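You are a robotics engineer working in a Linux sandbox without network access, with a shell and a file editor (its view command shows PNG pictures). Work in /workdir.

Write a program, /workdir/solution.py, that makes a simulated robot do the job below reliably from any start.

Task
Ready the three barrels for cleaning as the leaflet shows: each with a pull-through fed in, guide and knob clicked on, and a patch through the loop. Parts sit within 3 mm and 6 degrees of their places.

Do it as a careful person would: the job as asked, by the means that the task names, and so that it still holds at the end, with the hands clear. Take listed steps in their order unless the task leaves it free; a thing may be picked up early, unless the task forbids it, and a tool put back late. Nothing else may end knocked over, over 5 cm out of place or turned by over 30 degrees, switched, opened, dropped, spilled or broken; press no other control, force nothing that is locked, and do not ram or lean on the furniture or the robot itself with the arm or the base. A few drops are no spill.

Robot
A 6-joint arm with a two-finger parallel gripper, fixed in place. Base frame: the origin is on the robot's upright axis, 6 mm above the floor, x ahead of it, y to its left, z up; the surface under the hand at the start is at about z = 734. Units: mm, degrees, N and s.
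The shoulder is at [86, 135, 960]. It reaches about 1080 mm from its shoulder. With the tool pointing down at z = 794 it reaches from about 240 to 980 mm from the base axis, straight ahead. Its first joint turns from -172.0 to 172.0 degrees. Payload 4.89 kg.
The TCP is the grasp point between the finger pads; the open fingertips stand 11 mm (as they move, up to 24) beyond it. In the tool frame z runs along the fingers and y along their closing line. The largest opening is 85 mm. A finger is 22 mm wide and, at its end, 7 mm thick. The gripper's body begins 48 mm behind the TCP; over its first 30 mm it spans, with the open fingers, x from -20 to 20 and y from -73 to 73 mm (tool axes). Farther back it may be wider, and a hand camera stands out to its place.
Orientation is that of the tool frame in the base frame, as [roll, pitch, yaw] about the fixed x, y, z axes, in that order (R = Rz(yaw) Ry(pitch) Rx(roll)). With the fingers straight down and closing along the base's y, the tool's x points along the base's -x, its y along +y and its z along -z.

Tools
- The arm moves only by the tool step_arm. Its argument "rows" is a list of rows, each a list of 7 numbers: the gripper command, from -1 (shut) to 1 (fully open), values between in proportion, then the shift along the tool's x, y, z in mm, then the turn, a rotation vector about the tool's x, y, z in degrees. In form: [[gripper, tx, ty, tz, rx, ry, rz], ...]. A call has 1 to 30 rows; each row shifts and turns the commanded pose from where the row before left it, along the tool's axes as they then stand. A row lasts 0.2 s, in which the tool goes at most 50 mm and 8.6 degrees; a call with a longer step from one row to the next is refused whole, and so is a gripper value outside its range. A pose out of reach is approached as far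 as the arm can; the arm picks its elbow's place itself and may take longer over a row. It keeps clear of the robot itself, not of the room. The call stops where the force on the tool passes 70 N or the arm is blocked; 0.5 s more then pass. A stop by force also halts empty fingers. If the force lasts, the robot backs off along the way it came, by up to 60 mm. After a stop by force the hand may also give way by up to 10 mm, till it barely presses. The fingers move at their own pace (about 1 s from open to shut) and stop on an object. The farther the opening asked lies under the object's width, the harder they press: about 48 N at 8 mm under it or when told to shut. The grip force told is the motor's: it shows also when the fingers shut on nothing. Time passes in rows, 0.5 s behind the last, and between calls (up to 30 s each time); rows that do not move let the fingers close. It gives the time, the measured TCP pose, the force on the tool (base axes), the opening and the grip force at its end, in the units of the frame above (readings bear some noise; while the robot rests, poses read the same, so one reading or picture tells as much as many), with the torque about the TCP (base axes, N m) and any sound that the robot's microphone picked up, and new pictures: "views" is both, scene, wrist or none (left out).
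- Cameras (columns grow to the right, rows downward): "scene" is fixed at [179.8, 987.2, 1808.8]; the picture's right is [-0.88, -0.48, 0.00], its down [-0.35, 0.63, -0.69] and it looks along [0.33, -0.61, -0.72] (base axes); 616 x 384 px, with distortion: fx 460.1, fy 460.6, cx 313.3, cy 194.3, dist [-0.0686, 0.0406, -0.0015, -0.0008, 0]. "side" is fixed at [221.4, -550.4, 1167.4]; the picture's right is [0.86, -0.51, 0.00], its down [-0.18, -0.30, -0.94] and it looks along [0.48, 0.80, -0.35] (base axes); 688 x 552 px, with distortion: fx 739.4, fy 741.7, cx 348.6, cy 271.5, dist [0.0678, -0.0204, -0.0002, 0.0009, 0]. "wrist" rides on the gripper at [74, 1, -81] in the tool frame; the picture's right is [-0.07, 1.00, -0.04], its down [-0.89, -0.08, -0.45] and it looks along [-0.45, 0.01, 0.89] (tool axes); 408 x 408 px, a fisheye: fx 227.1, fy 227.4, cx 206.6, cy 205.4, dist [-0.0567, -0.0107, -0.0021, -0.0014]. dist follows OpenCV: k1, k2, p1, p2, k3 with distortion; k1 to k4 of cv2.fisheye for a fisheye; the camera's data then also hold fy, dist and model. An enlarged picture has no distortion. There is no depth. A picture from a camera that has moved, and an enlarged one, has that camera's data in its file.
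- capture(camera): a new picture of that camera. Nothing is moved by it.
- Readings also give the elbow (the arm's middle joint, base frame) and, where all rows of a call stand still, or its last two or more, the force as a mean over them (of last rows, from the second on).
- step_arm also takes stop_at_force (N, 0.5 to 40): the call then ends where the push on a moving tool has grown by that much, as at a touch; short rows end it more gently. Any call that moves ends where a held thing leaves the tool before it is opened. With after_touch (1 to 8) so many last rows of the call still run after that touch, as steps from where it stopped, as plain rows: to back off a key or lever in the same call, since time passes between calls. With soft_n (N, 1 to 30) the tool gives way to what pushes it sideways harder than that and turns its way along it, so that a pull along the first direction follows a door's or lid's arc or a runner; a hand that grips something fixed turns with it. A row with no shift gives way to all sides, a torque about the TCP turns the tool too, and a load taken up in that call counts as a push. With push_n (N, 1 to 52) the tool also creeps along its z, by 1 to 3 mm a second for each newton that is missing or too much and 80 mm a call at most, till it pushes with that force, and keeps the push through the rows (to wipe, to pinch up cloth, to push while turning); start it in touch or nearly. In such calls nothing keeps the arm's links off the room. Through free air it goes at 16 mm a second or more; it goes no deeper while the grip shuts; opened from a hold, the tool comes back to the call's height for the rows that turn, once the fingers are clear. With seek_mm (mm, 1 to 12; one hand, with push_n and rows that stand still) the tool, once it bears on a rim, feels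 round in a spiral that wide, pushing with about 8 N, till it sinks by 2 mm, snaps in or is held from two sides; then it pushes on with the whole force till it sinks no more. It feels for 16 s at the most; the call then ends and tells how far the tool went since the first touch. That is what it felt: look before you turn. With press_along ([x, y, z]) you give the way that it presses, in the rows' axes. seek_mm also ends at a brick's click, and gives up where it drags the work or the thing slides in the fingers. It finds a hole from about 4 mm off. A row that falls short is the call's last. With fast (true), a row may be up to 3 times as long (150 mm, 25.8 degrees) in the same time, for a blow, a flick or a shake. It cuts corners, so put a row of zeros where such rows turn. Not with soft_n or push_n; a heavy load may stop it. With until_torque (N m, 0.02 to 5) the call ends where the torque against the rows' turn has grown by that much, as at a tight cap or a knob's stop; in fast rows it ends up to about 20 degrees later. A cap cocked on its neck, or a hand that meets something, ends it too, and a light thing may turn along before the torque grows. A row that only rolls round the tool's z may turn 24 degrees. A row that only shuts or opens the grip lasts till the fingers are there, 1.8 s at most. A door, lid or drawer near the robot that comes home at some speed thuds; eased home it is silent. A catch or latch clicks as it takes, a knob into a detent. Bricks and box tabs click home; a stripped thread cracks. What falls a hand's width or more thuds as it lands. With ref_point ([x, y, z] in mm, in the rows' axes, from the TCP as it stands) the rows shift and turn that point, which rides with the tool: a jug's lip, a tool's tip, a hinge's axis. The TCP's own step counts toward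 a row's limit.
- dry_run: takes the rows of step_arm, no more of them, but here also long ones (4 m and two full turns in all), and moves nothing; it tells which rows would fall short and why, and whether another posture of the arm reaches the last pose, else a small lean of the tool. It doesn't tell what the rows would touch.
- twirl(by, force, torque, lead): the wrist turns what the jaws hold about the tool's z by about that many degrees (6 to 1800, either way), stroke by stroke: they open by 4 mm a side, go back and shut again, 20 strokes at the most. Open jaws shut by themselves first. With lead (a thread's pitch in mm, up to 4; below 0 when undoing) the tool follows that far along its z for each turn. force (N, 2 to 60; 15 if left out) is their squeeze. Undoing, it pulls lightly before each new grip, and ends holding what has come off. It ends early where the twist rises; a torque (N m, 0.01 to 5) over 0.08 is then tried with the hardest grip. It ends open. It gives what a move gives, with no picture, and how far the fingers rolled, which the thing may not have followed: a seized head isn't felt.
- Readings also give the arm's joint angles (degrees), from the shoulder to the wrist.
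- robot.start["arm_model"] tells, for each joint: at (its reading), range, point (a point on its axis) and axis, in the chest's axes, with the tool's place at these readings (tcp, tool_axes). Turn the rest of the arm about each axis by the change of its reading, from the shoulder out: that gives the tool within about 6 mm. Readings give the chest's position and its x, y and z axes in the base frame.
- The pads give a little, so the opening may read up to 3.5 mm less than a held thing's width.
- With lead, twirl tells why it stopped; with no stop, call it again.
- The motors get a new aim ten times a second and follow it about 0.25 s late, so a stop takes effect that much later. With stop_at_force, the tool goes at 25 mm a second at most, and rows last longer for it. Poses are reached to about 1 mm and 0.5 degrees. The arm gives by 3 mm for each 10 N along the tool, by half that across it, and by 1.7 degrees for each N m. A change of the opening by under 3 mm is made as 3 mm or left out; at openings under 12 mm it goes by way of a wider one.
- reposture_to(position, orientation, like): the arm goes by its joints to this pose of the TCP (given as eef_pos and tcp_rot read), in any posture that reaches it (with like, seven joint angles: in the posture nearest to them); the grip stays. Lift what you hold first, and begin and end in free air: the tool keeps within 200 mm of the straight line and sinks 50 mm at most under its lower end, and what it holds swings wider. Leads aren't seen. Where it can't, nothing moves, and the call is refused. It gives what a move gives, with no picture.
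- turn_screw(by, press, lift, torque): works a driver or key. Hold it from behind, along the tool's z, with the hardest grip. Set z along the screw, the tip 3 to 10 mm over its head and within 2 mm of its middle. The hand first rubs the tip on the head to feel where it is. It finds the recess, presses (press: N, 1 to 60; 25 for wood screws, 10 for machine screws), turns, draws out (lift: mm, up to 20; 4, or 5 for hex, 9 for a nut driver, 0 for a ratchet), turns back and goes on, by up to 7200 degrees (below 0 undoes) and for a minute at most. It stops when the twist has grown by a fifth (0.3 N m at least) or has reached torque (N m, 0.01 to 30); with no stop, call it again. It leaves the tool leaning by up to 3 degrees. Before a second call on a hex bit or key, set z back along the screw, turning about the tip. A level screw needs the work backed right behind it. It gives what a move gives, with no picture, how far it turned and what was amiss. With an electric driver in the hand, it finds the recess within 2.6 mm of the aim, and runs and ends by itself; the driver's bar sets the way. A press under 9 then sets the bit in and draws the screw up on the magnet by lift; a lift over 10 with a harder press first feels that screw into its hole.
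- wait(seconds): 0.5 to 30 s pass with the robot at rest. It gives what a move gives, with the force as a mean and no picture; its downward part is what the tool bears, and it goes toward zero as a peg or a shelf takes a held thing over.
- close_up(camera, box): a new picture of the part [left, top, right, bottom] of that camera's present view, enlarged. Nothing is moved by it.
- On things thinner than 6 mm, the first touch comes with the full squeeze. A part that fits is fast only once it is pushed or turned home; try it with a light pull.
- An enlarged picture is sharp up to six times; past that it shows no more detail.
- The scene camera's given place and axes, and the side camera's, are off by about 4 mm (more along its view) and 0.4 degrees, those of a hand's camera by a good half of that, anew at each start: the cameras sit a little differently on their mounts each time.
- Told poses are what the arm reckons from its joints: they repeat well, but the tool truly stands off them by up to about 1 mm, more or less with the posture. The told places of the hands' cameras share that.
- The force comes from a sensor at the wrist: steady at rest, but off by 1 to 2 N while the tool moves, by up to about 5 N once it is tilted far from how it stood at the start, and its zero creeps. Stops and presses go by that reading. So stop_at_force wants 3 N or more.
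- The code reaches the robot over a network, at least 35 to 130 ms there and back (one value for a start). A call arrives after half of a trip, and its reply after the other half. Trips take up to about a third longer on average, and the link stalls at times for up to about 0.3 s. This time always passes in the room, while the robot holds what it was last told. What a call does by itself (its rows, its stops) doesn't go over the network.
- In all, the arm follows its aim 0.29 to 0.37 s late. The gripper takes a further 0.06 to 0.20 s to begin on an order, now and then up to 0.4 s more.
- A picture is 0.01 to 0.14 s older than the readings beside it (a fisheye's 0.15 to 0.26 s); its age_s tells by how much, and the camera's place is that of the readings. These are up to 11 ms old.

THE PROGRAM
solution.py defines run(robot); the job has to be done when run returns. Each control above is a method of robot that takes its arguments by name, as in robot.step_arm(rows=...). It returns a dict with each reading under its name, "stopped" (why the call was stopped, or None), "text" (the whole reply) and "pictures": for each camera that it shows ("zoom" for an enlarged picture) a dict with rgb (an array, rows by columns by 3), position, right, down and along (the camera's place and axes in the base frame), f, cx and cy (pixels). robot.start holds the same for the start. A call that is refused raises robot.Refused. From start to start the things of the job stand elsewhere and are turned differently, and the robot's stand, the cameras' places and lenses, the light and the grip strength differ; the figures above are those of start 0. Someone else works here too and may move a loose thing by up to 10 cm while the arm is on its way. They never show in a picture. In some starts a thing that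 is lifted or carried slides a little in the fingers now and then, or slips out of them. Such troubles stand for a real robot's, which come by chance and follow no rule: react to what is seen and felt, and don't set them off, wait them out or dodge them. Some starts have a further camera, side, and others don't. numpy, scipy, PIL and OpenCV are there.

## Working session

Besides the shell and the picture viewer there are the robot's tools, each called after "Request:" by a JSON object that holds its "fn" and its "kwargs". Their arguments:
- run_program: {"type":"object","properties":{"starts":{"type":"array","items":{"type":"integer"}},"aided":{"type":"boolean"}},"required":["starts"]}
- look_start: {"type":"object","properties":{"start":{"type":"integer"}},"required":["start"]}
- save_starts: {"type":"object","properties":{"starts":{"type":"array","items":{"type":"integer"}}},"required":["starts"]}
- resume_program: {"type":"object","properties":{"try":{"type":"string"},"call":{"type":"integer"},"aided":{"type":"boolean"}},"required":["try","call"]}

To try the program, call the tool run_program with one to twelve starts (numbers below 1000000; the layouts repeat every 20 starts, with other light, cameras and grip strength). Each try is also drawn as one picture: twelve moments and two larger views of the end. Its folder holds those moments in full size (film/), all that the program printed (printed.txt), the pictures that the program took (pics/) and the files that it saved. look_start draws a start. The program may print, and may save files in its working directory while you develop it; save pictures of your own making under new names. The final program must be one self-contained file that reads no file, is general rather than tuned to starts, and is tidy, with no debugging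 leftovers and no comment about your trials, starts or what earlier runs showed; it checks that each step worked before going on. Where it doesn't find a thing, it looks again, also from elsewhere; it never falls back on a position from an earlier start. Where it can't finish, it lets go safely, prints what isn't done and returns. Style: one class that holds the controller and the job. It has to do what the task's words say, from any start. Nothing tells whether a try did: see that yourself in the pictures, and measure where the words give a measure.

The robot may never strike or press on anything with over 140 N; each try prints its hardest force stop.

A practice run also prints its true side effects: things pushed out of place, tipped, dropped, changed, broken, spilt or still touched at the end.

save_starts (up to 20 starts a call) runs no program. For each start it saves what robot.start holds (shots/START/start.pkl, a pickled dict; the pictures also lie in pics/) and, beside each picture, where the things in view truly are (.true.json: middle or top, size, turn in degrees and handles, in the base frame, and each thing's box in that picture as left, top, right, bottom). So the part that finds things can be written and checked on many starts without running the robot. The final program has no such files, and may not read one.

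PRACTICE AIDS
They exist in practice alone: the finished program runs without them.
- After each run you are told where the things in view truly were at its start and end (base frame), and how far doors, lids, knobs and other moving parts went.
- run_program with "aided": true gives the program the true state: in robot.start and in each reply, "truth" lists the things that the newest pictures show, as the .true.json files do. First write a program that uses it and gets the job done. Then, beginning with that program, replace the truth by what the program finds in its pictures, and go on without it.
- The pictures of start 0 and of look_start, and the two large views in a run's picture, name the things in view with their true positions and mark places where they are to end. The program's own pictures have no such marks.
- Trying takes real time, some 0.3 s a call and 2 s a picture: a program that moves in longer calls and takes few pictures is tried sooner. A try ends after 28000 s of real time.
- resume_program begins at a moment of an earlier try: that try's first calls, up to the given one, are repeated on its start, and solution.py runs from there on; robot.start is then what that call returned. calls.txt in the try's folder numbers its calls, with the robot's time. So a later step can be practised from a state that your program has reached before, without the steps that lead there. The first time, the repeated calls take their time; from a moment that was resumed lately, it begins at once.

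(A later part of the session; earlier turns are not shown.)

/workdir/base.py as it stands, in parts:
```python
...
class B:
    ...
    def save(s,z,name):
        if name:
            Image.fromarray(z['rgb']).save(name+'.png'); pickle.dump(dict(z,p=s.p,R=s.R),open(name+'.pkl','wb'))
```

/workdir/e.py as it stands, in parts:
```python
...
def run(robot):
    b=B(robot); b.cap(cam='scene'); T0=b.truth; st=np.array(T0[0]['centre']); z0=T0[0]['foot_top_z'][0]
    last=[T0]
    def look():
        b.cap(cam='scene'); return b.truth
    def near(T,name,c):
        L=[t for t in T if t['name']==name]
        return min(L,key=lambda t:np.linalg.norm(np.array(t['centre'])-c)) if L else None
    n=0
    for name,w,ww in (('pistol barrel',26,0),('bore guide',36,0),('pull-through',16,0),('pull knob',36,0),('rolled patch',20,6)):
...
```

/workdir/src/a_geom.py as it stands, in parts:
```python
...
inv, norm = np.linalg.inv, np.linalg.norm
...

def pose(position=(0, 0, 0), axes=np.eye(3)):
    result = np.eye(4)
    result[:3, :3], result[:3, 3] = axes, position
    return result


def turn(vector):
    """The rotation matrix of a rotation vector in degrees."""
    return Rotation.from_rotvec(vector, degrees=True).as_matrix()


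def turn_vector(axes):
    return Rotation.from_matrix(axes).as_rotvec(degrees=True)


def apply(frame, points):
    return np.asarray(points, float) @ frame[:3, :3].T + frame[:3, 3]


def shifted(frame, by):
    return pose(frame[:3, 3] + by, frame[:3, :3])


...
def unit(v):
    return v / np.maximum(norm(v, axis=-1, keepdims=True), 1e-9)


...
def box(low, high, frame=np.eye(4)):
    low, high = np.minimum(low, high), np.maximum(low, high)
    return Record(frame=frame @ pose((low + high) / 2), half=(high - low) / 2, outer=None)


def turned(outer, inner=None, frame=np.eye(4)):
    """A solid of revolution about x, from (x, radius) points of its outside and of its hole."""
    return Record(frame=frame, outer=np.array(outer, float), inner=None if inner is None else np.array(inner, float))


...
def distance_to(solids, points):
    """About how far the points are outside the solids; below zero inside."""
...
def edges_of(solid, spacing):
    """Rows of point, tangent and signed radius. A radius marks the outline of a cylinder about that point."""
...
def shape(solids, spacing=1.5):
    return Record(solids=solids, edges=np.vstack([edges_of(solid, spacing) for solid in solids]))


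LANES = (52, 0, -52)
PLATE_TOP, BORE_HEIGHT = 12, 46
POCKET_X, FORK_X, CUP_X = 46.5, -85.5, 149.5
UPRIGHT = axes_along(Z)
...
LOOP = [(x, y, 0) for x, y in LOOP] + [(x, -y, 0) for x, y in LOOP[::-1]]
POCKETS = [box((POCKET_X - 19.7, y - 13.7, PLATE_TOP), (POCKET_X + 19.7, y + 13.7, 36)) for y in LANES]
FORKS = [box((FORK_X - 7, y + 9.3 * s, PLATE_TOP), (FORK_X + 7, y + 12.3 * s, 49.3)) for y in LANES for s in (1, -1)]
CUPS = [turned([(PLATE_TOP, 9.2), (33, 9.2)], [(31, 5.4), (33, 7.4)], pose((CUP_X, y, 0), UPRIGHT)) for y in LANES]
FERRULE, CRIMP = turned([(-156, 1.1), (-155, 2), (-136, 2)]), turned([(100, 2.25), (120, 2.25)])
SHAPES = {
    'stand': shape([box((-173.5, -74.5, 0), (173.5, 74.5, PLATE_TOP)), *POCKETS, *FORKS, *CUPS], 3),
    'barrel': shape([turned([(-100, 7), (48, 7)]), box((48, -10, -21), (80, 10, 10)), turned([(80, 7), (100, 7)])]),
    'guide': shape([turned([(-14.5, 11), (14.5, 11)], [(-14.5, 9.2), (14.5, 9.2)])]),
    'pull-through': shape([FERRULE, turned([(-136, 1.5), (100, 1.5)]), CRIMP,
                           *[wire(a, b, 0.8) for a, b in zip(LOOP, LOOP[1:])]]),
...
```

View /workdir/v/m.png

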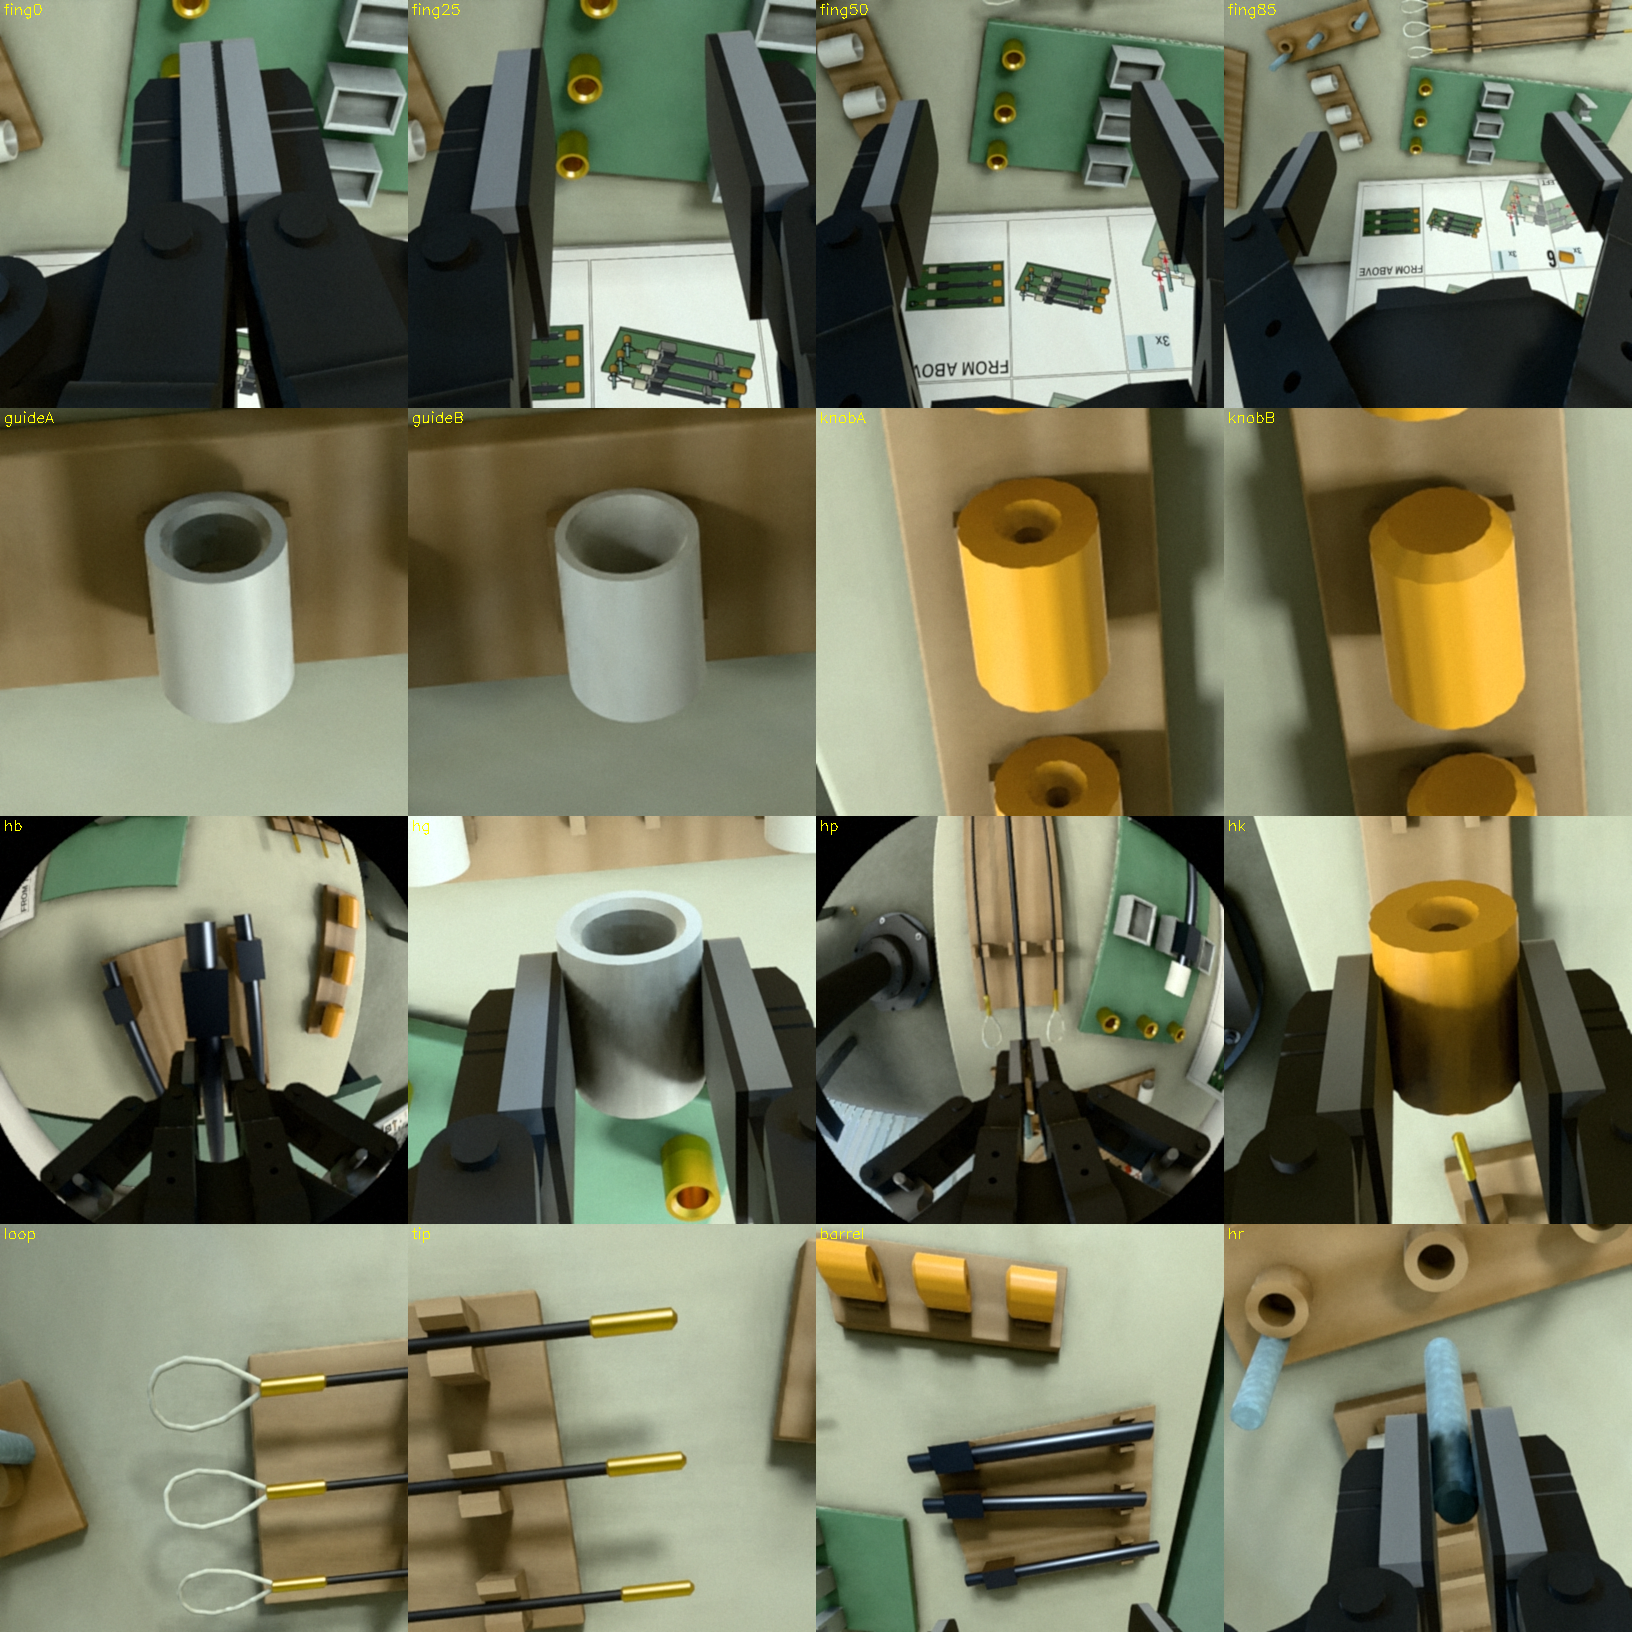

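```bash
cd /workdir && cat > src/b_vision.py <<'EOF'


# ---------------------------------------------------------------- pictures

def camera_of(picture):
    axes = np.column_stack([picture['right'], picture['down'], picture['along']])
    return pose(picture['position'], Rotation.from_matrix(axes).as_matrix())


def view_of(picture, correction, blockers):
    """A pinhole picture with its corrected camera pose and the things that may stand in its way."""
    rgb = cv2.GaussianBlur(picture['rgb'].astype(np.float32), (0, 0), 0.8)
    return Record(tone=np.log(rgb + 25), camera=camera_of(picture) @ correction, f=picture['f'],
                  centre=np.array([picture['cx'], picture['cy']]), blockers=blockers)


def project(view, points):
    local = apply(inv(view.camera), points)
    return view.centre + view.f * local[..., :2] / np.maximum(local[..., 2:], 1)


def within(view, pixels, margin=4):
    return ((pixels > margin) & (pixels < np.array(view.tone.shape[1::-1]) - 1 - margin)).all(-1)


def sample(image, pixels):
    pixels = pixels.astype(np.float32)
    return cv2.remap(image, pixels[..., 0], pixels[..., 1], cv2.INTER_LINEAR, borderMode=cv2.BORDER_REPLICATE)


def hidden(view, points, things):
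    steps = np.concatenate([(0.5, 1, 2, 3.5), np.arange(5, 40, 2.5), np.arange(40, 110, 6)])
    rays = points[:, None] + unit(view.camera[:3, 3] - points)[:, None] * steps[:, None]
    return clearance(things, rays, 0).min(1) < -0.12


def visible_edges(part, view):
    """The points and tangents, in the shape's own frame, of the edges that the view shows."""
    frame = frame_of(part)
    points, tangents, radii = np.split(part.shape.edges, [3, 6], axis=1)
    to_eye = apply(inv(frame), view.camera[:3, 3]) - points
    to_eye -= tangents * (to_eye * tangents).sum(1, keepdims=True)
    sine = np.minimum(np.abs(radii) / np.maximum(norm(to_eye, axis=1, keepdims=True), 1e-6), 1)
    points = points + unit(np.cross(tangents, to_eye)) * radii * np.sqrt(1 - sine ** 2)
    points = points + unit(to_eye) * np.abs(radii) * sine
    seen = within(view, project(view, apply(frame, points))) & (sine[:, 0] < 0.9)
    seen[seen] = ~hidden(view, apply(frame, points[seen]), [part, *view.blockers])
    return points[seen], tangents[seen]


def edge_peaks(view, pixels, normals, reach):
    """The offsets and strengths (0 to 1) of the colour steps that lie along each normal."""
    offsets = np.arange(-reach - 4, reach + 5)
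    line = pixels[:, None] + offsets[:, None] * normals[:, None]
    aside = normals[:, None, ::-1] * (1, -1)
    tone = np.mean([sample(view.tone, line + k * aside) for k in (-3, -1.5, 0, 1.5, 3)], axis=0)
    step = norm(tone[:, 2:] - tone[:, :-2], axis=2)
    before, here, after = step[:, 2:-4], step[:, 3:-3], step[:, 4:-2]
    rise = np.maximum(here - np.minimum(step[:, :-6], step[:, 6:]), 0)
    grain = max(np.percentile(step, 25), 0.008)
    strength = np.where((here >= before) & (here > after), rise ** 2 / (rise ** 2 + (5 * grain) ** 2), 0)
    offsets = offsets[4:-4] + 0.5 * (after - before) / np.maximum(2 * here - before - after, 1e-6) * (strength > 0)
    return offsets, strength


def fit(sightings, spread):
    """The parameters that lay the shapes' edges best on the pictures, and the share of edges then matched.

    sightings(parameters) gives pairs of a thing and a view of it; spread is each parameter's likely size.
    A random search that narrows step by step finds the basin, and least squares finish.
    """
    spread = np.array(spread, float)
    best, chance = np.zeros(len(spread)), np.random.default_rng(0)

    def pixels_at(scaled, along=0.0):
        return [project(view, apply(frame_of(part), points + along * tangents))
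                for (part, view), (points, tangents) in zip(sightings(scaled * spread), edges)]

    for width in (1, 0.3, 0):
        pairs = sightings(best * spread)
        edges = [visible_edges(part, view) for part, view in pairs]
        pixels = pixels_at(best)
        if sum(map(len, pixels)) < 10:
            return best * spread, 0.0
        normals = [unit(ahead - here)[:, ::-1] * (1, -1) for here, ahead in zip(pixels, pixels_at(best, 0.1))]
        slopes = np.column_stack([((np.vstack(pixels_at(best + nudge)) - np.vstack(pixels)) * np.vstack(normals)).sum(1)
                                  for nudge in np.eye(len(spread)) * 0.01]) / 0.01
        sway = norm(slopes, axis=1)
        reach = int(np.clip(2.5 * width * np.percentile(sway, 80), 6, 90))
        peaks = [edge_peaks(view, here, normal, reach)
                 for (_, view), here, normal in zip(pairs, pixels, normals) if len(here)]
        offsets, strength = (np.vstack(column) for column in zip(*peaks))
        rows, steps = np.arange(len(slopes)), np.zeros((1, len(spread)))
        for jitter in width * 0.55 ** np.arange(6 if width else 0):
            blur = np.clip(0.2 * jitter * np.median(sway), 1.3, 10)
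            table = np.pad(strength, ((0, 0), (25, 25)))
            table = np.max([np.roll(table, k, 1) * np.exp(-0.5 * (k / blur) ** 2)
                            for k in range(-int(2.4 * blur), int(2.4 * blur) + 1)], axis=0)
            steps = np.vstack([steps, chance.choice(steps, 1500) + jitter * chance.normal(size=(1500, len(spread)))])
            cells = np.clip(np.rint(steps @ slopes.T).astype(int) + reach + 25, 0, table.shape[1] - 1)
            merit = table[rows, cells].mean(1) - 0.003 * ((best + steps) ** 2).sum(1)
            steps = steps[np.argsort(-merit)[:40]]
        step = steps[0]
        for blur in (2, 1.5, 1.2, 1.2, 1.2):
            misses = offsets - (slopes @ step)[:, None]
            weights = strength * np.exp(-0.5 * (misses / blur) ** 2)
            weighted = slopes.T * weights.sum(1) * 0.3
            pull = slopes.T @ (weights * misses).sum(1) * 0.3 - (best + step)
            step = step + np.linalg.solve(weighted @ slopes + np.eye(len(spread)), pull)
        best = best + step
    return best * spread, weights.max(1).mean()


def fitted(part, views, shift, swing):
    """The part where the views show it. Shift and swing are its likely errors along and about its own axes."""
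    def moved(by):
        return changed(part, pose=part.pose @ pose(by[:3], turn(by[3:])))

    by, match = fit(lambda by: [(moved(by), view) for view in views], [*np.ones(3) * shift, *np.ones(3) * swing])
    return changed(moved(by), match=match)
EOF
cat >> src/a_geom.py <<'EOF'


def thing(kind, where, scale):
    return Record(kind=kind, shape=SHAPES[kind], pose=where, scale=scale)


def changed(record, **fields):
    return Record(**{**vars(record), **fields})


def frame_of(part):
    return part.pose @ np.diag([part.scale] * 3 + [1])


def clearance(things, points, limit=30):
    """How far each point is from the nearest of the things, up to the limit."""
    nearest = np.full(points.shape[:-1], float(limit))
    for other in things:
        local = apply(inv(frame_of(other)), points)
        near = ((local > other.shape.low - limit) & (local < other.shape.high + limit)).all(-1)
        if near.any():
            nearest[near] = np.minimum(nearest[near], distance_to(other.shape.solids, local[near]) * other.scale)
    return nearest


def fingertip(opening):
    """How far the fingertips stand beyond the TCP; the fingers swing on links."""
    return -32.95 + np.sqrt(57.15 ** 2 - (opening / 2 - 4.9) ** 2)


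def hand(tool, opening):
    tip, half = fingertip(opening), opening / 2
    solids = []
    for s in (1, -1):
        solids += [box((-11, s * half, tip - 37.5), (11, s * (half + 7.5), tip)),
                   box((-8, s * (half + 7), tip - 45), (8, s * (half + 15), tip - 5)),
                   box((-18, s * half, -78), (18, s * (half + 16), tip - 39)),
                   box((-14, s * half, -100), (14, s * (half * 0.2 + 65), tip - 47))]
    return Record(kind='hand', shape=shape(solids, 4), pose=tool, scale=1)


def pads(tool, opening):
    """The bright sides of the finger pads, as a mark by which the camera sees where the tool is."""
    tip, half = fingertip(opening), opening / 2
    sides = [box((10.99, s * (half + 1.3), tip - 37.5), (11, s * (half + 7.5), tip)) for s in (1, -1)]
    return Record(kind='pads', shape=shape(sides, 2), pose=tool, scale=1)
EOF
python3 - <<'EOF'
import re
s=open('/workdir/src/a_geom.py').read()
s=s.replace("""    return Record(solids=solids, edges=np.vstack([edges_of(solid, spacing) for solid in solids]))
""","""    edges = np.vstack([edges_of(solid, spacing) for solid in solids])
    return Record(solids=solids, edges=edges, low=edges[:, :3].min(0) - 1, high=edges[:, :3].max(0) + 1)
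""")
open('/workdir/src/a_geom.py','w').write(s)
EOF
cat > off.py <<'EOF'
import pickle, json, time, glob, sys, os
from PIL import Image
for f in sorted(glob.glob('/workdir/src/[abc]_*.py')): exec(compile(open(f).read(),f,'exec'))
np.set_printoptions(precision=2, suppress=True, linewidth=200)
def L(f): return pickle.load(open(f,'rb'))
def V(f,corr=np.eye(4),w=None):
    z=L(f); tool=pose(z['p'],z['R'])
    v=view_of(z,corr,[] if w is None else [hand(tool,w)]); v.rgb=z['rgb']; v.tool=tool; return v
def draw(pairs,k=2,label=None):
    ims={}
    for part,v in pairs:
        key=id(v.tone)
        if key not in ims: ims[key]=cv2.resize(v.rgb if hasattr(v,'rgb') else np.clip(np.exp(v.tone)-25,0,255).astype(np.uint8),None,fx=k,fy=k,interpolation=cv2.INTER_CUBIC)
        if part is None: continue
        p,t=visible_edges(part,v)
        for u in project(v,apply(frame_of(part),p)): cv2.circle(ims[key],tuple(int(x) for x in np.rint(((u+.5)*k-.5)*16)),16,(255,0,255),-1,cv2.LINE_AA,4)
    out=list(ims.values())
    if label: cv2.putText(out[0],label,(3,16),0,0.55,(255,0,0),2)
    return out
def show(ims,cols=2,size=None):
    size=size or ims[0].shape[1]
    ims=[cv2.resize(i,(size,round(i.shape[0]*size/i.shape[1])),interpolation=cv2.INTER_AREA) for i in ims]
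    h=max(i.shape[0] for i in ims); ims=[np.pad(i,((0,h-i.shape[0]),(0,0),(0,0))) for i in ims]
    while len(ims)%cols: ims.append(ims[0]*0)
    Image.fromarray(np.vstack([np.hstack(ims[i:i+cols]) for i in range(0,len(ims),cols)])).save('/workdir/v/m.png')
STARTS=[0,2,3,5,6,8,10,11,14,15,16,19]
EOF
cat > t.py <<'EOF'
from off import *
d='runs/016_start0/'
for n in ['sv0','sv3','st0','st1','st2','pads']:
    z=L(d+n+'.pkl'); m=inv(pose(z['p'],z['R']))@camera_of(z); print(m[:3,3],turn_vector(m[:3,:3]),list(z['right']))
T=json.load(open(d+'truth.json'))[0]
views=[V(d+'st%d.pkl'%i,w=30) for i in range(3)]; pv=V(d+'pads.pkl')
st=thing('stand',pose([*T['centre'][:2],T['foot_top_z'][0]],turn(Z*T['yaw'])),T['size'][0]/347)
pd=pads(pv.tool,30)
def sg(q):
    s=changed(st,pose=st.pose@pose(q[:3],turn(Z*q[3])),scale=st.scale*(1+q[4])); c=pose(q[5:8],turn(q[8:]))
    return [(s,changed(v,camera=v.camera@c)) for v in views]+[(pd,changed(pv,camera=pv.camera@c))]
t=time.time(); q,m=fit(lambda q:sg(q)[:3],[2,2,2,1,.01,2,2,2,.25,.25,.25]); print(q,m,time.time()-t)
show(draw(sg(q)))
EOF
python3 t.py
```

```text
[ 71.9   2.  -81.2] [-22.16 -20.08  92.45] [np.float64(0.0662), np.float64(0.997), np.float64(0.039)]
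[ 71.96   2.14 -80.82] [-22.21 -20.09  92.52] [np.float64(0.0673), np.float64(0.9969), np.float64(0.0416)]
[ 71.63   2.23 -81.08] [-22.13 -19.96  92.52] [np.float64(-0.9569), np.float64(0.2878), np.float64(0.0388)]
[ 71.87   2.3  -80.82] [-22.35 -20.06  92.48] [np.float64(0.9559), np.float64(-0.2909), np.float64(0.0429)]
[ 71.74   2.14 -81.  ] [-22.14 -20.07  92.52] [np.float64(0.2913), np.float64(0.9557), np.float64(0.043)]
[ 71.65   2.33 -81.08] [-22.14 -19.97  92.54] [np.float64(-0.9568), np.float64(0.288), np.float64(0.0389)]
[-0.9  -0.92  0.52  0.77  0.01 -4.17 -2.96 -1.04 -0.55  0.29 -0.11] 0.42111857464890656 0.36127352714538574
```

View /workdir/v/m.png

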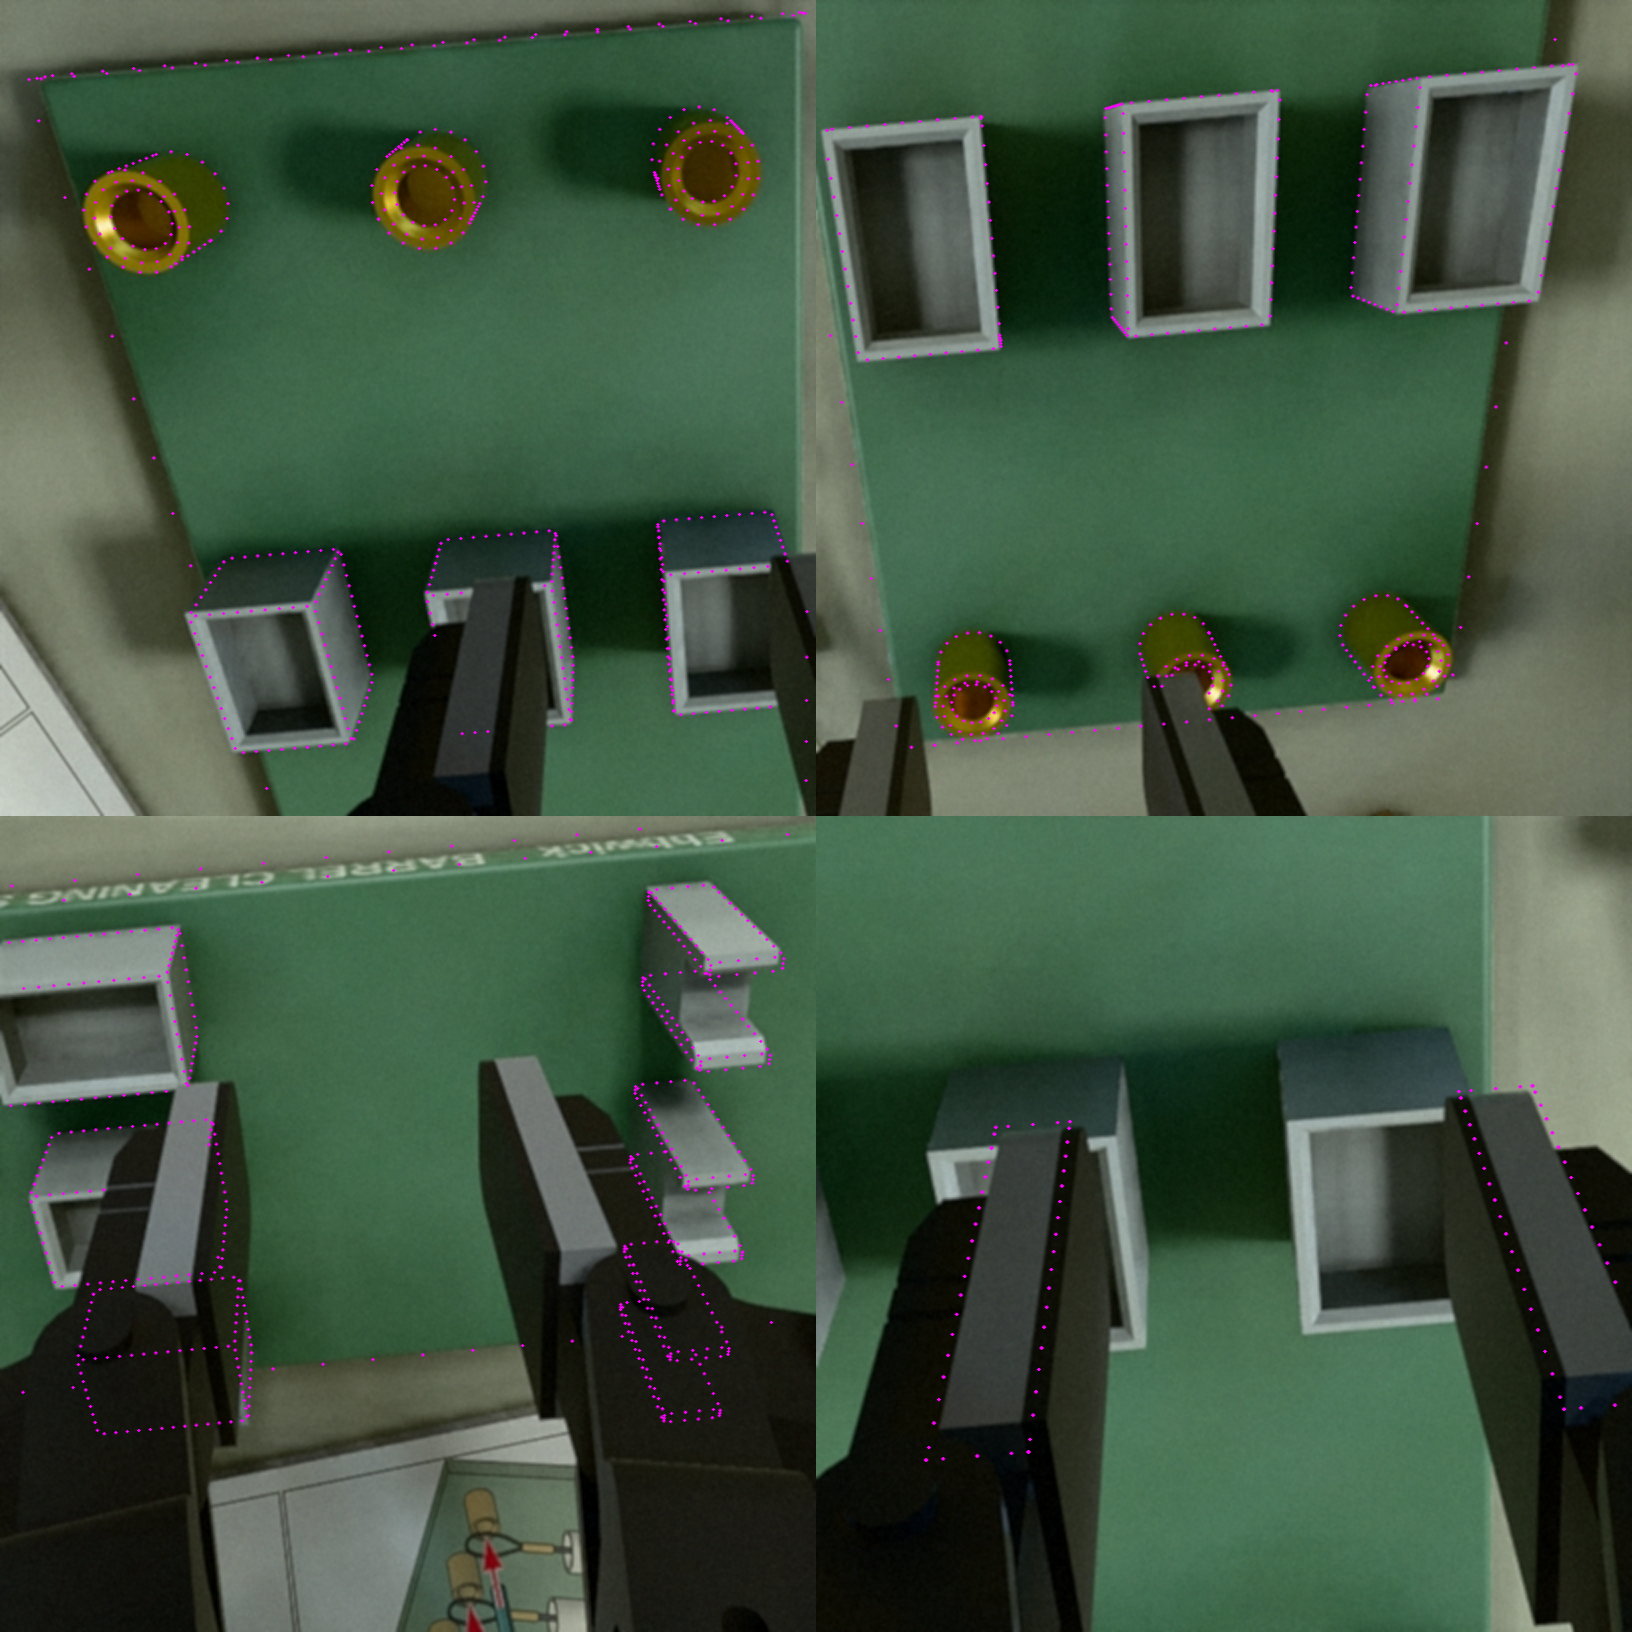

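```bash
cd /workdir && python3 - <<'EOF'
s=open('src/b_vision.py').read()
s=s.replace("""    steps = np.concatenate([(0.5, 1, 2, 3.5), np.arange(5, 40, 2.5), np.arange(40, 110, 6)])
    rays = points[:, None] + unit(view.camera[:3, 3] - points)[:, None] * steps[:, None]
""","""    shares = np.concatenate([np.geomspace(0.003, 0.1, 14), np.arange(0.12, 0.8, 0.02)])
    rays = points[:, None] + (view.camera[:3, 3] - points)[:, None] * shares[:, None]
""")
open('src/b_vision.py','w').write(s)
EOF
cat > t.py <<'EOF'
from off import *
def aff(c,k): return pose(c,np.diag(k))
PK=shape([box((-19.7,-13.7,0),(19.7,13.7,24))],2); CP=shape([turned([(0,9.2),(21,9.2)],None,pose((0,0,0),UPRIGHT))],2)
CI=shape([turned([(0,5.4),(0.01,5.4)],None,pose((0,0,0),UPRIGHT))],2); PI=shape([box((-16.5,-10.5,0),(16.5,10.5,0.01))],3)
FK=shape([box((-7,-12.3,0),(7,12.3,37.3))],2); PL=shape([box((-171,-72,0),(171,72,12))],1)
PD=shape([box((-.01,-3,-17),(0,3,17))],1)
for S in (CI,PI,PD):
    e=S.edges; k=2 if S is not PD else 0; S.edges=e[(abs(e[:,3+k])<.5)]
names='yaw pitch pkw pkl pkh cupx cupr cuph fkx fkl fkw fkh plx plw plh cir ciz pil piw piz'.split()
res=[]
for n in STARTS:
    d='runs/016_start%d/'%n; TT=json.load(open(d+'truth.json')); T=TT[0]
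    sc=(T['size'][0]+TT[1]['size'][2]+TT[2]['size'][2])/(347+200+312)
    views=[V(d+'st%d.pkl'%i,w=30) for i in range(3)]; pv=V(d+'pads.pkl')
    P0=pose([*T['centre'][:2],T['foot_top_z'][0]],turn(Z*T['yaw'])); C0=np.eye(4)
    st=thing('stand',P0,sc)
    def sg0(q):
        s=changed(st,pose=st.pose@pose(q[:3],turn(Z*q[3]))); c=pose(q[4:7],turn(q[7:]))
        return [(s,changed(v,camera=v.camera@c)) for v in views]
    q,m0=fit(sg0,[1,1,.6,.5,2.5,2.5,2.5,.25,.25,.25]); P0=P0@pose(q[:3],turn(Z*q[3])); C0=pose(q[4:7],turn(q[7:])); q0=q
    def sg(q):
        P=P0@pose(q[:3],turn(Z*q[3]))@aff((0,0,0),[sc]*3); c=C0@pose(q[4:7],turn(q[7:10])); a=q[10:]; parts=[]
        for l in (1,0,-1):
            y=l*(52+a[0])
            parts+=[(PK,aff((46.5,y,12),(1+a[1]/19.7,1+a[2]/13.7,1+a[3]/24))),(CP,aff((149.5+a[4],y,12),(1+a[5]/9.2,1+a[5]/9.2,1+a[6]/21))),
              (FK,aff((-85.5+a[7],y,12),(1+a[8]/7,1+a[9]/12.3,1+a[10]/37.3))),(CI,aff((149.5+a[4],y,31+a[15]),(1+a[14]/5.4,1+a[14]/5.4,1))),(PI,aff((46.5,y,34+a[18]),(1+a[16]/16.5,1+a[17]/10.5,1)))]
        parts+=[(PL,aff((0,0,-a[13]),(1+a[11]/171,1+a[12]/72,1+a[13]/12)))]
        vs=[changed(v,camera=v.camera@c) for v in views]
        return [(Record(shape=S,pose=P@A,scale=1),v) for v in vs for S,A in parts]
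    q,m=fit(sg,[.3,.3,.3,.1,.5,.5,.5,.1,.1,.1]+[.5]*4+[.7]+[.5]*2+[1]+[.5]*3+[1,1,.5]+[.5]*5)
    c=C0@pose(q[4:7],turn(q[7:10])); pv2=changed(pv,camera=pv.camera@c); tip=fingertip(30)
    def sp(a): return [(Record(shape=PD,pose=pv.tool@aff((11+a[4],a[0]+s*(15+4.4+a[1]),tip-20+a[2]),(1,1+a[3]/3,1+a[5]/17)),scale=1),pv2) for s in (1,-1)]
    a,mp=fit(sp,[1,.5,1.5,.4,.01,1])
    base=np.array([52,19.7,13.7,24,149.5,9.2,21,-85.5,7,12.3,37.3,171,72,12,5.4,31,16.5,10.5,34])
    res.append([sc,*(base+q[10:]),*a]); print(n,round(sc,3),T['size'],round(m0,2),round(m,2),(q0+q[:10]).round(2),round(mp,2),a)
    if n==0: show(draw(sg(q)+sp(a)))
res=np.array(res); res=res[np.argsort(res[:,0])]; print(res[:,:20].round(1)); print(np.median(res,0)); print(res.std(0))
EOF
python3 t.py
```

```text
0 0.974 [338.0, 145.0, 48.0] 0.45 0.64 [-0.35 -0.62 -0.31  0.67 -4.4  -2.83 -0.61 -0.48  0.33  0.02] 0.92 [-0.15  0.1   2.28 -0.41  0.   -0.02]
2 1.055 [366.0, 157.0, 52.0] 0.49 0.74 [-1.26 -1.03 -0.24  0.08 -2.65 -1.86  2.35 -0.45  0.36 -0.14] 0.95 [-0.24 -0.21  0.97 -0.43  0.   -0.01]
3 0.92 [319.0, 137.0, 45.0] 0.47 0.67 [-1.46  0.95 -0.32  0.29  0.28 -3.4   0.4  -0.48  0.16 -0.  ] 0.95 [-0.03 -0.26  2.36 -0.41  0.   -0.1 ]
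5 1.026 [356.0, 153.0, 50.0] 0.47 0.65 [-0.25 -1.12 -0.01 -0.15 -4.13 -2.5   0.01 -0.07  0.2  -0.32] 0.95 [-0.17 -0.75  2.89 -0.47  0.   -0.45]
6 1.035 [359.0, 154.0, 51.0] 0.43 0.66 [-1.82  0.03 -0.29  0.07 -1.5  -5.26  0.1  -0.36  0.24 -0.22] 0.93 [-0.27 -0.33  2.07 -0.4   0.   -0.05]
8 0.942 [327.0, 140.0, 46.0] 0.52 0.74 [-0.44 -0.51 -0.07  0.19 -3.41 -1.86  2.27 -0.14  0.26 -0.07] 0.95 [-0.05 -0.1   1.12 -0.46  0.   -0.2 ]
10 0.914 [317.0, 136.0, 45.0] 0.51 0.71 [-0.64 -0.5   0.06  0.52 -1.43 -3.96  4.11 -0.36  0.24  0.17] 0.97 [-0.16 -0.34 -0.16 -0.44 -0.    0.  ]
11 0.91 [316.0, 136.0, 45.0] 0.51 0.74 [ 0.34  0.77 -0.44  0.09 -1.14 -1.64 -2.34 -0.29  0.2  -0.07] 0.96 [-0.2  -0.95  2.43  0.32  0.   -0.01]
14 1.058 [367.0, 158.0, 52.0] 0.52 0.75 [-1.18 -0.33 -0.05  0.07 -0.73 -2.37  4.36 -0.33 -0.05 -0.03] 0.97 [-0.01 -0.33  1.76 -0.46  0.    0.03]
15 0.905 [314.0, 135.0, 44.0] 0.49 0.69 [-0.43 -0.24 -0.35  0.13 -2.12 -3.47 -0.75 -0.53  0.02  0.12] 0.95 [-0.19 -0.27  2.37 -0.4   0.   -0.04]
16 1.013 [351.0, 151.0, 50.0] 0.46 0.69 [ 0.28  0.24 -0.63 -0.08 -2.33 -2.39 -3.36 -0.55 -0.   -0.07] 0.92 [-0.08 -0.09  2.16 -0.42  0.    0.04]
19 0.965 [335.0, 144.0, 47.0] 0.51 0.77 [-0.54 -0.32 -0.4  -0.19 -1.26 -3.36 -2.99 -0.28  0.04 -0.01] 0.96 [-0.08 -0.24  0.27 -0.48 -0.   -0.13]
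[[  0.9  52.9  20.1  14.   24.1 149.6   9.   20.7 -86.1   7.3  12.8  36.8 173.3  72.8  12.    5.4  30.5  16.7  10.6  34.2]
 [  0.9  52.9  20.1  14.   24.  149.5   9.1  20.8 -86.1   7.3  12.8  36.8 172.7  73.   11.9   5.5  30.4  16.8  10.7  34.2]
 [  0.9  52.7  20.   14.   24.2 149.1   9.   20.7 -85.7   7.2  12.8  36.9 173.1  72.6  11.9   5.3  30.7  16.7  10.6  34.3]
 [  0.9  52.8  20.1  14.   24.1 149.4   9.1  21.  -86.1   7.3  13.   36.8 173.2  72.9  12.    5.4  30.7  16.7  10.6  34.2]
 [  0.9  52.7  20.   13.9  24.2 149.    9.   20.6 -85.8   7.2  12.8  36.8 171.4  72.7  12.    5.4  30.4  16.7  10.6  34.3]
 [  1.   53.   20.1  14.   24.1 149.6   9.1  20.8 -86.    7.2  12.8  37.  173.2  73.   12.    5.4  30.6  16.8  10.7  34.4]
 [  1.   52.8  20.1  14.   24.1 149.4   9.   20.6 -85.8   7.3  12.8  36.9 173.2  72.5  12.2   5.3  30.7  16.7  10.7  34.2]
 [  1.   52.9  20.1  14.   24.2 149.5   9.1  20.8 -86.1   7.2  12.9  36.9 172.8  73.   12.    5.4  30.7  16.8  10.6  34.3]
 [  1.   52.1  19.7  13.8  24.  147.8   8.9  20.6 -85.9   7.1  12.6  36.7 171.2  72.   11.9   5.3  30.6  16.5  10.5  34.1]
 [  1.   52.9  20.1  14.1  24.1 149.4   9.1  20.6 -86.    7.3  12.9  36.8 172.4  72.9  12.    5.3  30.7  16.7  10.6  34.2]
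 [  1.1  53.   20.1  14.1  24.1 149.7   9.1  20.5 -86.1   7.3  12.7  36.9 172.5  73.1  12.1   5.4  30.4  16.8  10.7  34.2]
 [  1.1  52.8  20.   13.9  24.1 149.2   9.1  20.7 -85.7   7.2  12.8  36.9 172.4  72.7  12.    5.3  30.8  16.8  10.7  34.4]]
[  0.97  52.85  20.09  13.99  24.1  149.41   9.08  20.69 -86.01   7.25  12.78  36.84 172.73  72.84  12.     5.36  30.63  16.73  10.64  34.23  -0.15  -0.26   2.12  -0.43   0.    -0.03]
[0.06 0.23 0.1  0.07 0.07 0.49 0.07 0.12 0.16 0.05 0.08 0.08 0.68 0.29 0.07 0.06 0.12 0.08 0.05 0.07 0.08 0.27 0.91 0.21 0.   0.13]
```

```bash
cd /workdir && python3 - <<'EOF'
s=open('src/a_geom.py').read()
s=s.replace("LANES = (52, 0, -52)","LANES = (52.9, 0, -52.9)").replace("46.5, -85.5, 149.5","46.5, -86, 149.5")
s=s.replace("box((POCKET_X - 19.7, y - 13.7, PLATE_TOP), (POCKET_X + 19.7, y + 13.7, 36))","box((POCKET_X - 20.1, y - 14, PLATE_TOP), (POCKET_X + 20.1, y + 14, 36.1))")
s=s.replace("FORKS = [box((FORK_X - 7, y + 9.3 * s, PLATE_TOP), (FORK_X + 7, y + 12.3 * s, 49.3)) for y in LANES for s in (1, -1)]","FORKS = [box((FORK_X - 7.2, y - 12.8, PLATE_TOP), (FORK_X + 7.2, y + 12.8, 48.9)) for y in LANES]")
s=s.replace("turned([(PLATE_TOP, 9.2), (33, 9.2)], [(31, 5.4), (33, 7.4)]","turned([(PLATE_TOP, 9.1), (32.7, 9.1)], [(30.6, 5.4), (32.7, 7.4)]")
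s=s.replace("box((-173.5, -74.5, 0), (173.5, 74.5, PLATE_TOP))","box((-173, -73, 0), (173, 73, PLATE_TOP))")
s=s.replace("box((10.99, s * (half + 1.3), tip - 37.5), (11, s * (half + 7.5), tip))","box((10.99, s * (half + 1.55), tip - 35), (11, s * (half + 6.7), tip - 1.2))")
open('src/a_geom.py','w').write(s)
EOF
grep -n "grip_width" runs/016_start5/calls.txt | head -3; tail -5 runs/016_start5/calls.txt | cut -c1-300
cat > t.py <<'EOF'
from off import *
cal={}
for n in STARTS:
    d='runs/016_start%d/'%n; TT=json.load(open(d+'truth.json')); T=TT[0]
    sc=(T['size'][0]+TT[1]['size'][2]+TT[2]['size'][2])/(347+200+312)
    views=[V(d+'st%d.pkl'%i,w=30) for i in range(3)]; pv=V(d+'pads.pkl')
    rng=np.random.default_rng(n)
    P0=pose([*T['centre'][:2],T['foot_top_z'][0]],turn(Z*T['yaw']))
    st=thing('stand',P0@pose(rng.normal(size=3)*[2,2,3],turn(Z*rng.normal())),sc*(1+.01*rng.normal()))
    def sg(q):
        s=changed(st,pose=st.pose@pose(q[:3],turn(Z*q[3])),scale=st.scale*(1+q[4])); c=pose(q[5:8],turn(q[8:11]))
        return [(s,changed(v,camera=v.camera@c)) for v in views]+[(changed(pd,pose=v.tool@pose((0,0,0),np.diag([1,1+q[11],1]))),changed(v,camera=v.camera@c,blockers=[])) for v in (pv,views[2])]
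    pd=pads(pv.tool,30)
    t=time.time(); q,m=fit(sg,[3,3,4,1,.015,3,3,3,.4,.4,.4,.02]); s=sg(q)[0][0]; e=inv(P0)@s.pose
    print(n,round(m,2),e[:3,3],turn_vector(e[:3,:3])[2].round(2),round(s.scale/sc,4),q[5:],round(time.time()-t,1))
    cal[n]=(pose(q[5:8],turn(q[8:11])),s.pose,s.scale)
pickle.dump(cal,open('cal.pkl','wb'))
EOF
python3 t.py
```

```text
17 23.0 s step_arm
18 26.4 s step_arm
19 26.5 s close_up
20 30.1 s step_arm
21 30.4 s close_up
0 0.59 [-0.28 -0.4   2.33] 0.62 0.9992 [-3.65 -0.51 -3.22 -0.18  0.14  0.03  0.01] 0.4
2 0.7 [-1.28 -0.82  1.3 ] 0.0 1.002 [-2.17 -0.45  0.72 -0.29  0.25 -0.12 -0.  ] 0.3
3 0.69 [-1.62  0.96 -0.75] 0.39 1.0012 [ 0.4  -2.44  0.28 -0.16  0.12 -0.07 -0.  ] 0.4
5 0.65 [-0.77  0.05 -4.94] -0.45 1.0002 [-3.54 -4.19  1.31 -0.02  0.04 -0.06 -0.01] 0.3
6 0.67 [-1.83  0.15 -0.59] 0.05 1.0003 [-0.99 -4.83  0.13 -0.21  0.1  -0.2  -0.01] 0.3
8 0.71 [-0.46 -0.44 -1.23] 0.23 0.9974 [-3.23 -2.04  3.01 -0.03  0.21 -0.12  0.01] 0.3
10 0.68 [-0.63 -0.43 -0.  ] 0.55 0.9978 [-1.17 -3.35  3.98 -0.16  0.17  0.13 -0.01] 0.3
11 0.73 [ 0.26  0.89 -0.61] 0.07 1.0012 [-0.86 -1.04 -2.49 -0.12  0.13 -0.06  0.  ] 0.4
14 0.75 [-1.11 -0.29 -0.61] 0.09 0.9982 [-0.75 -2.25  4.76 -0.22 -0.04 -0.05 -0.01] 0.3
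15 0.63 [-0.48 -0.08 -2.84] 0.1 1.0014 [-1.85 -3.42  1.05 -0.22 -0.06  0.13 -0.01] 0.3
16 0.71 [ 0.16  0.33 -1.01] -0.06 1.0018 [-2.17 -1.91 -3.34 -0.38 -0.04 -0.08  0.01] 0.3
19 0.71 [-0.56 -0.21  0.94] -0.23 1.0014 [-1.03 -2.27 -4.29 -0.14 -0.03  0.02 -0.  ] 0.3
```

```bash
cd /workdir && cat > t.py <<'EOF'
from off import *
cal={}; ims=[]
for n in STARTS:
    d='runs/016_start%d/'%n; TT=json.load(open(d+'truth.json')); T=TT[0]
    sc=(T['size'][0]+TT[1]['size'][2]+TT[2]['size'][2])/(347+200+312)
    views=[V(d+'st%d.pkl'%i,w=30) for i in range(3)]; pv=V(d+'pads.pkl')
    rng=np.random.default_rng(n)
    P0=pose([*T['centre'][:2],T['foot_top_z'][0]],turn(Z*T['yaw']))
    st=thing('stand',P0@pose(rng.normal(size=3)*[2,2,3],turn(Z*rng.normal())),sc*(1+.01*rng.normal()))
    mount=inv(pv.tool)@pv.camera
    def corr(q,dz=0): return inv(mount)@pose((q[5],q[6],dz))@mount@pose((0,0,0),turn(q[7:]))
    def sg(q):
        s=changed(st,pose=st.pose@pose(q[:3],turn(Z*q[3])),scale=st.scale*(1+q[4]))
        return [(s,changed(v,camera=v.camera@corr(q))) for v in views]
    t=time.time(); q,m=fit(sg,[3,3,4,1,.015,3,3,.4,.4,.4]); s=sg(q)[0][0]
    pd=pads(pv.tool,30)
    def sp(a): return [(changed(pd,pose=pv.tool@pose((0,a[1],0),np.diag([1,1+a[2],1]))),changed(pv,camera=pv.camera@corr(q,a[0])))]
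    a,mp=fit(sp,[4,.4,.02]); s.pose=shifted(s.pose,-Z*a[0])
    e=inv(P0)@s.pose; ims+=draw(sp(a))
    print(n,round(m,2),e[:3,3],turn_vector(e[:3,:3])[2].round(2),round(s.scale/sc,4),q[5:],a,round(mp,2))
    cal[n]=(corr(q,a[0]),s.pose,s.scale)
pickle.dump(cal,open('cal.pkl','wb')); show(ims,4,440)
EOF
python3 t.py
```

```text
0 0.6 [-0.27 -0.4  -0.91] 0.62 0.999 [ 2.2  -3.71 -0.2   0.17  0.03] [0.82 0.05 0.01] 0.91
2 0.71 [-1.27 -0.84  1.69] 0.01 1.0019 [ 0.1  -2.38 -0.31  0.31 -0.1 ] [ 0.57 -0.2  -0.  ] 0.77
3 0.64 [-1.61  0.96 -0.91] 0.38 1.0013 [ 2.07  0.4  -0.14  0.16 -0.04] [ 1.26 -0.07 -0.01] 0.96
5 0.65 [-0.77  0.04 -0.53] -0.44 1.0001 [ 3.41 -3.63 -0.    0.04 -0.06] [-1.86 -0.07 -0.01] 0.94
6 0.61 [-1.86  0.13 -0.68] 0.06 1.0005 [ 4.44 -1.1  -0.2   0.16 -0.2 ] [ 1.98 -0.15 -0.01] 0.92
8 0.69 [-0.4  -0.44 -1.15] 0.21 0.9972 [ 0.34 -3.33 -0.01  0.25 -0.08] [ 3.6  -0.04  0.01] 0.89
10 0.66 [-0.61 -0.47  5.14] 0.56 0.9977 [ 1.11 -1.17 -0.14  0.22  0.14] [-0.04 -0.11 -0.01] 0.67
11 0.69 [ 0.27  0.9  -0.55] 0.07 1.001 [ 1.77 -1.   -0.11  0.12 -0.06] [-1.93 -0.01  0.  ] 0.93
14 0.7 [-1.11 -0.3   4.39] 0.09 0.9983 [-0.3  -1.05 -0.2  -0.06 -0.05] [ 0.16  0.01 -0.01] 0.72
15 0.66 [-0.5  -0.1  -1.13] 0.11 1.0015 [ 2.64 -1.73 -0.17 -0.02  0.13] [ 0.69 -0.18 -0.01] 0.95
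16 0.64 [ 0.14  0.36 -1.01] -0.07 1.0019 [ 3.25 -2.18 -0.4  -0.03 -0.08] [-2.22 -0.02  0.01] 0.9
19 0.7 [-0.57 -0.19 -2.27] -0.24 1.0014 [ 3.91 -1.06 -0.17 -0.09  0.  ] [ 0.37  0.17 -0.  ] 0.91
```

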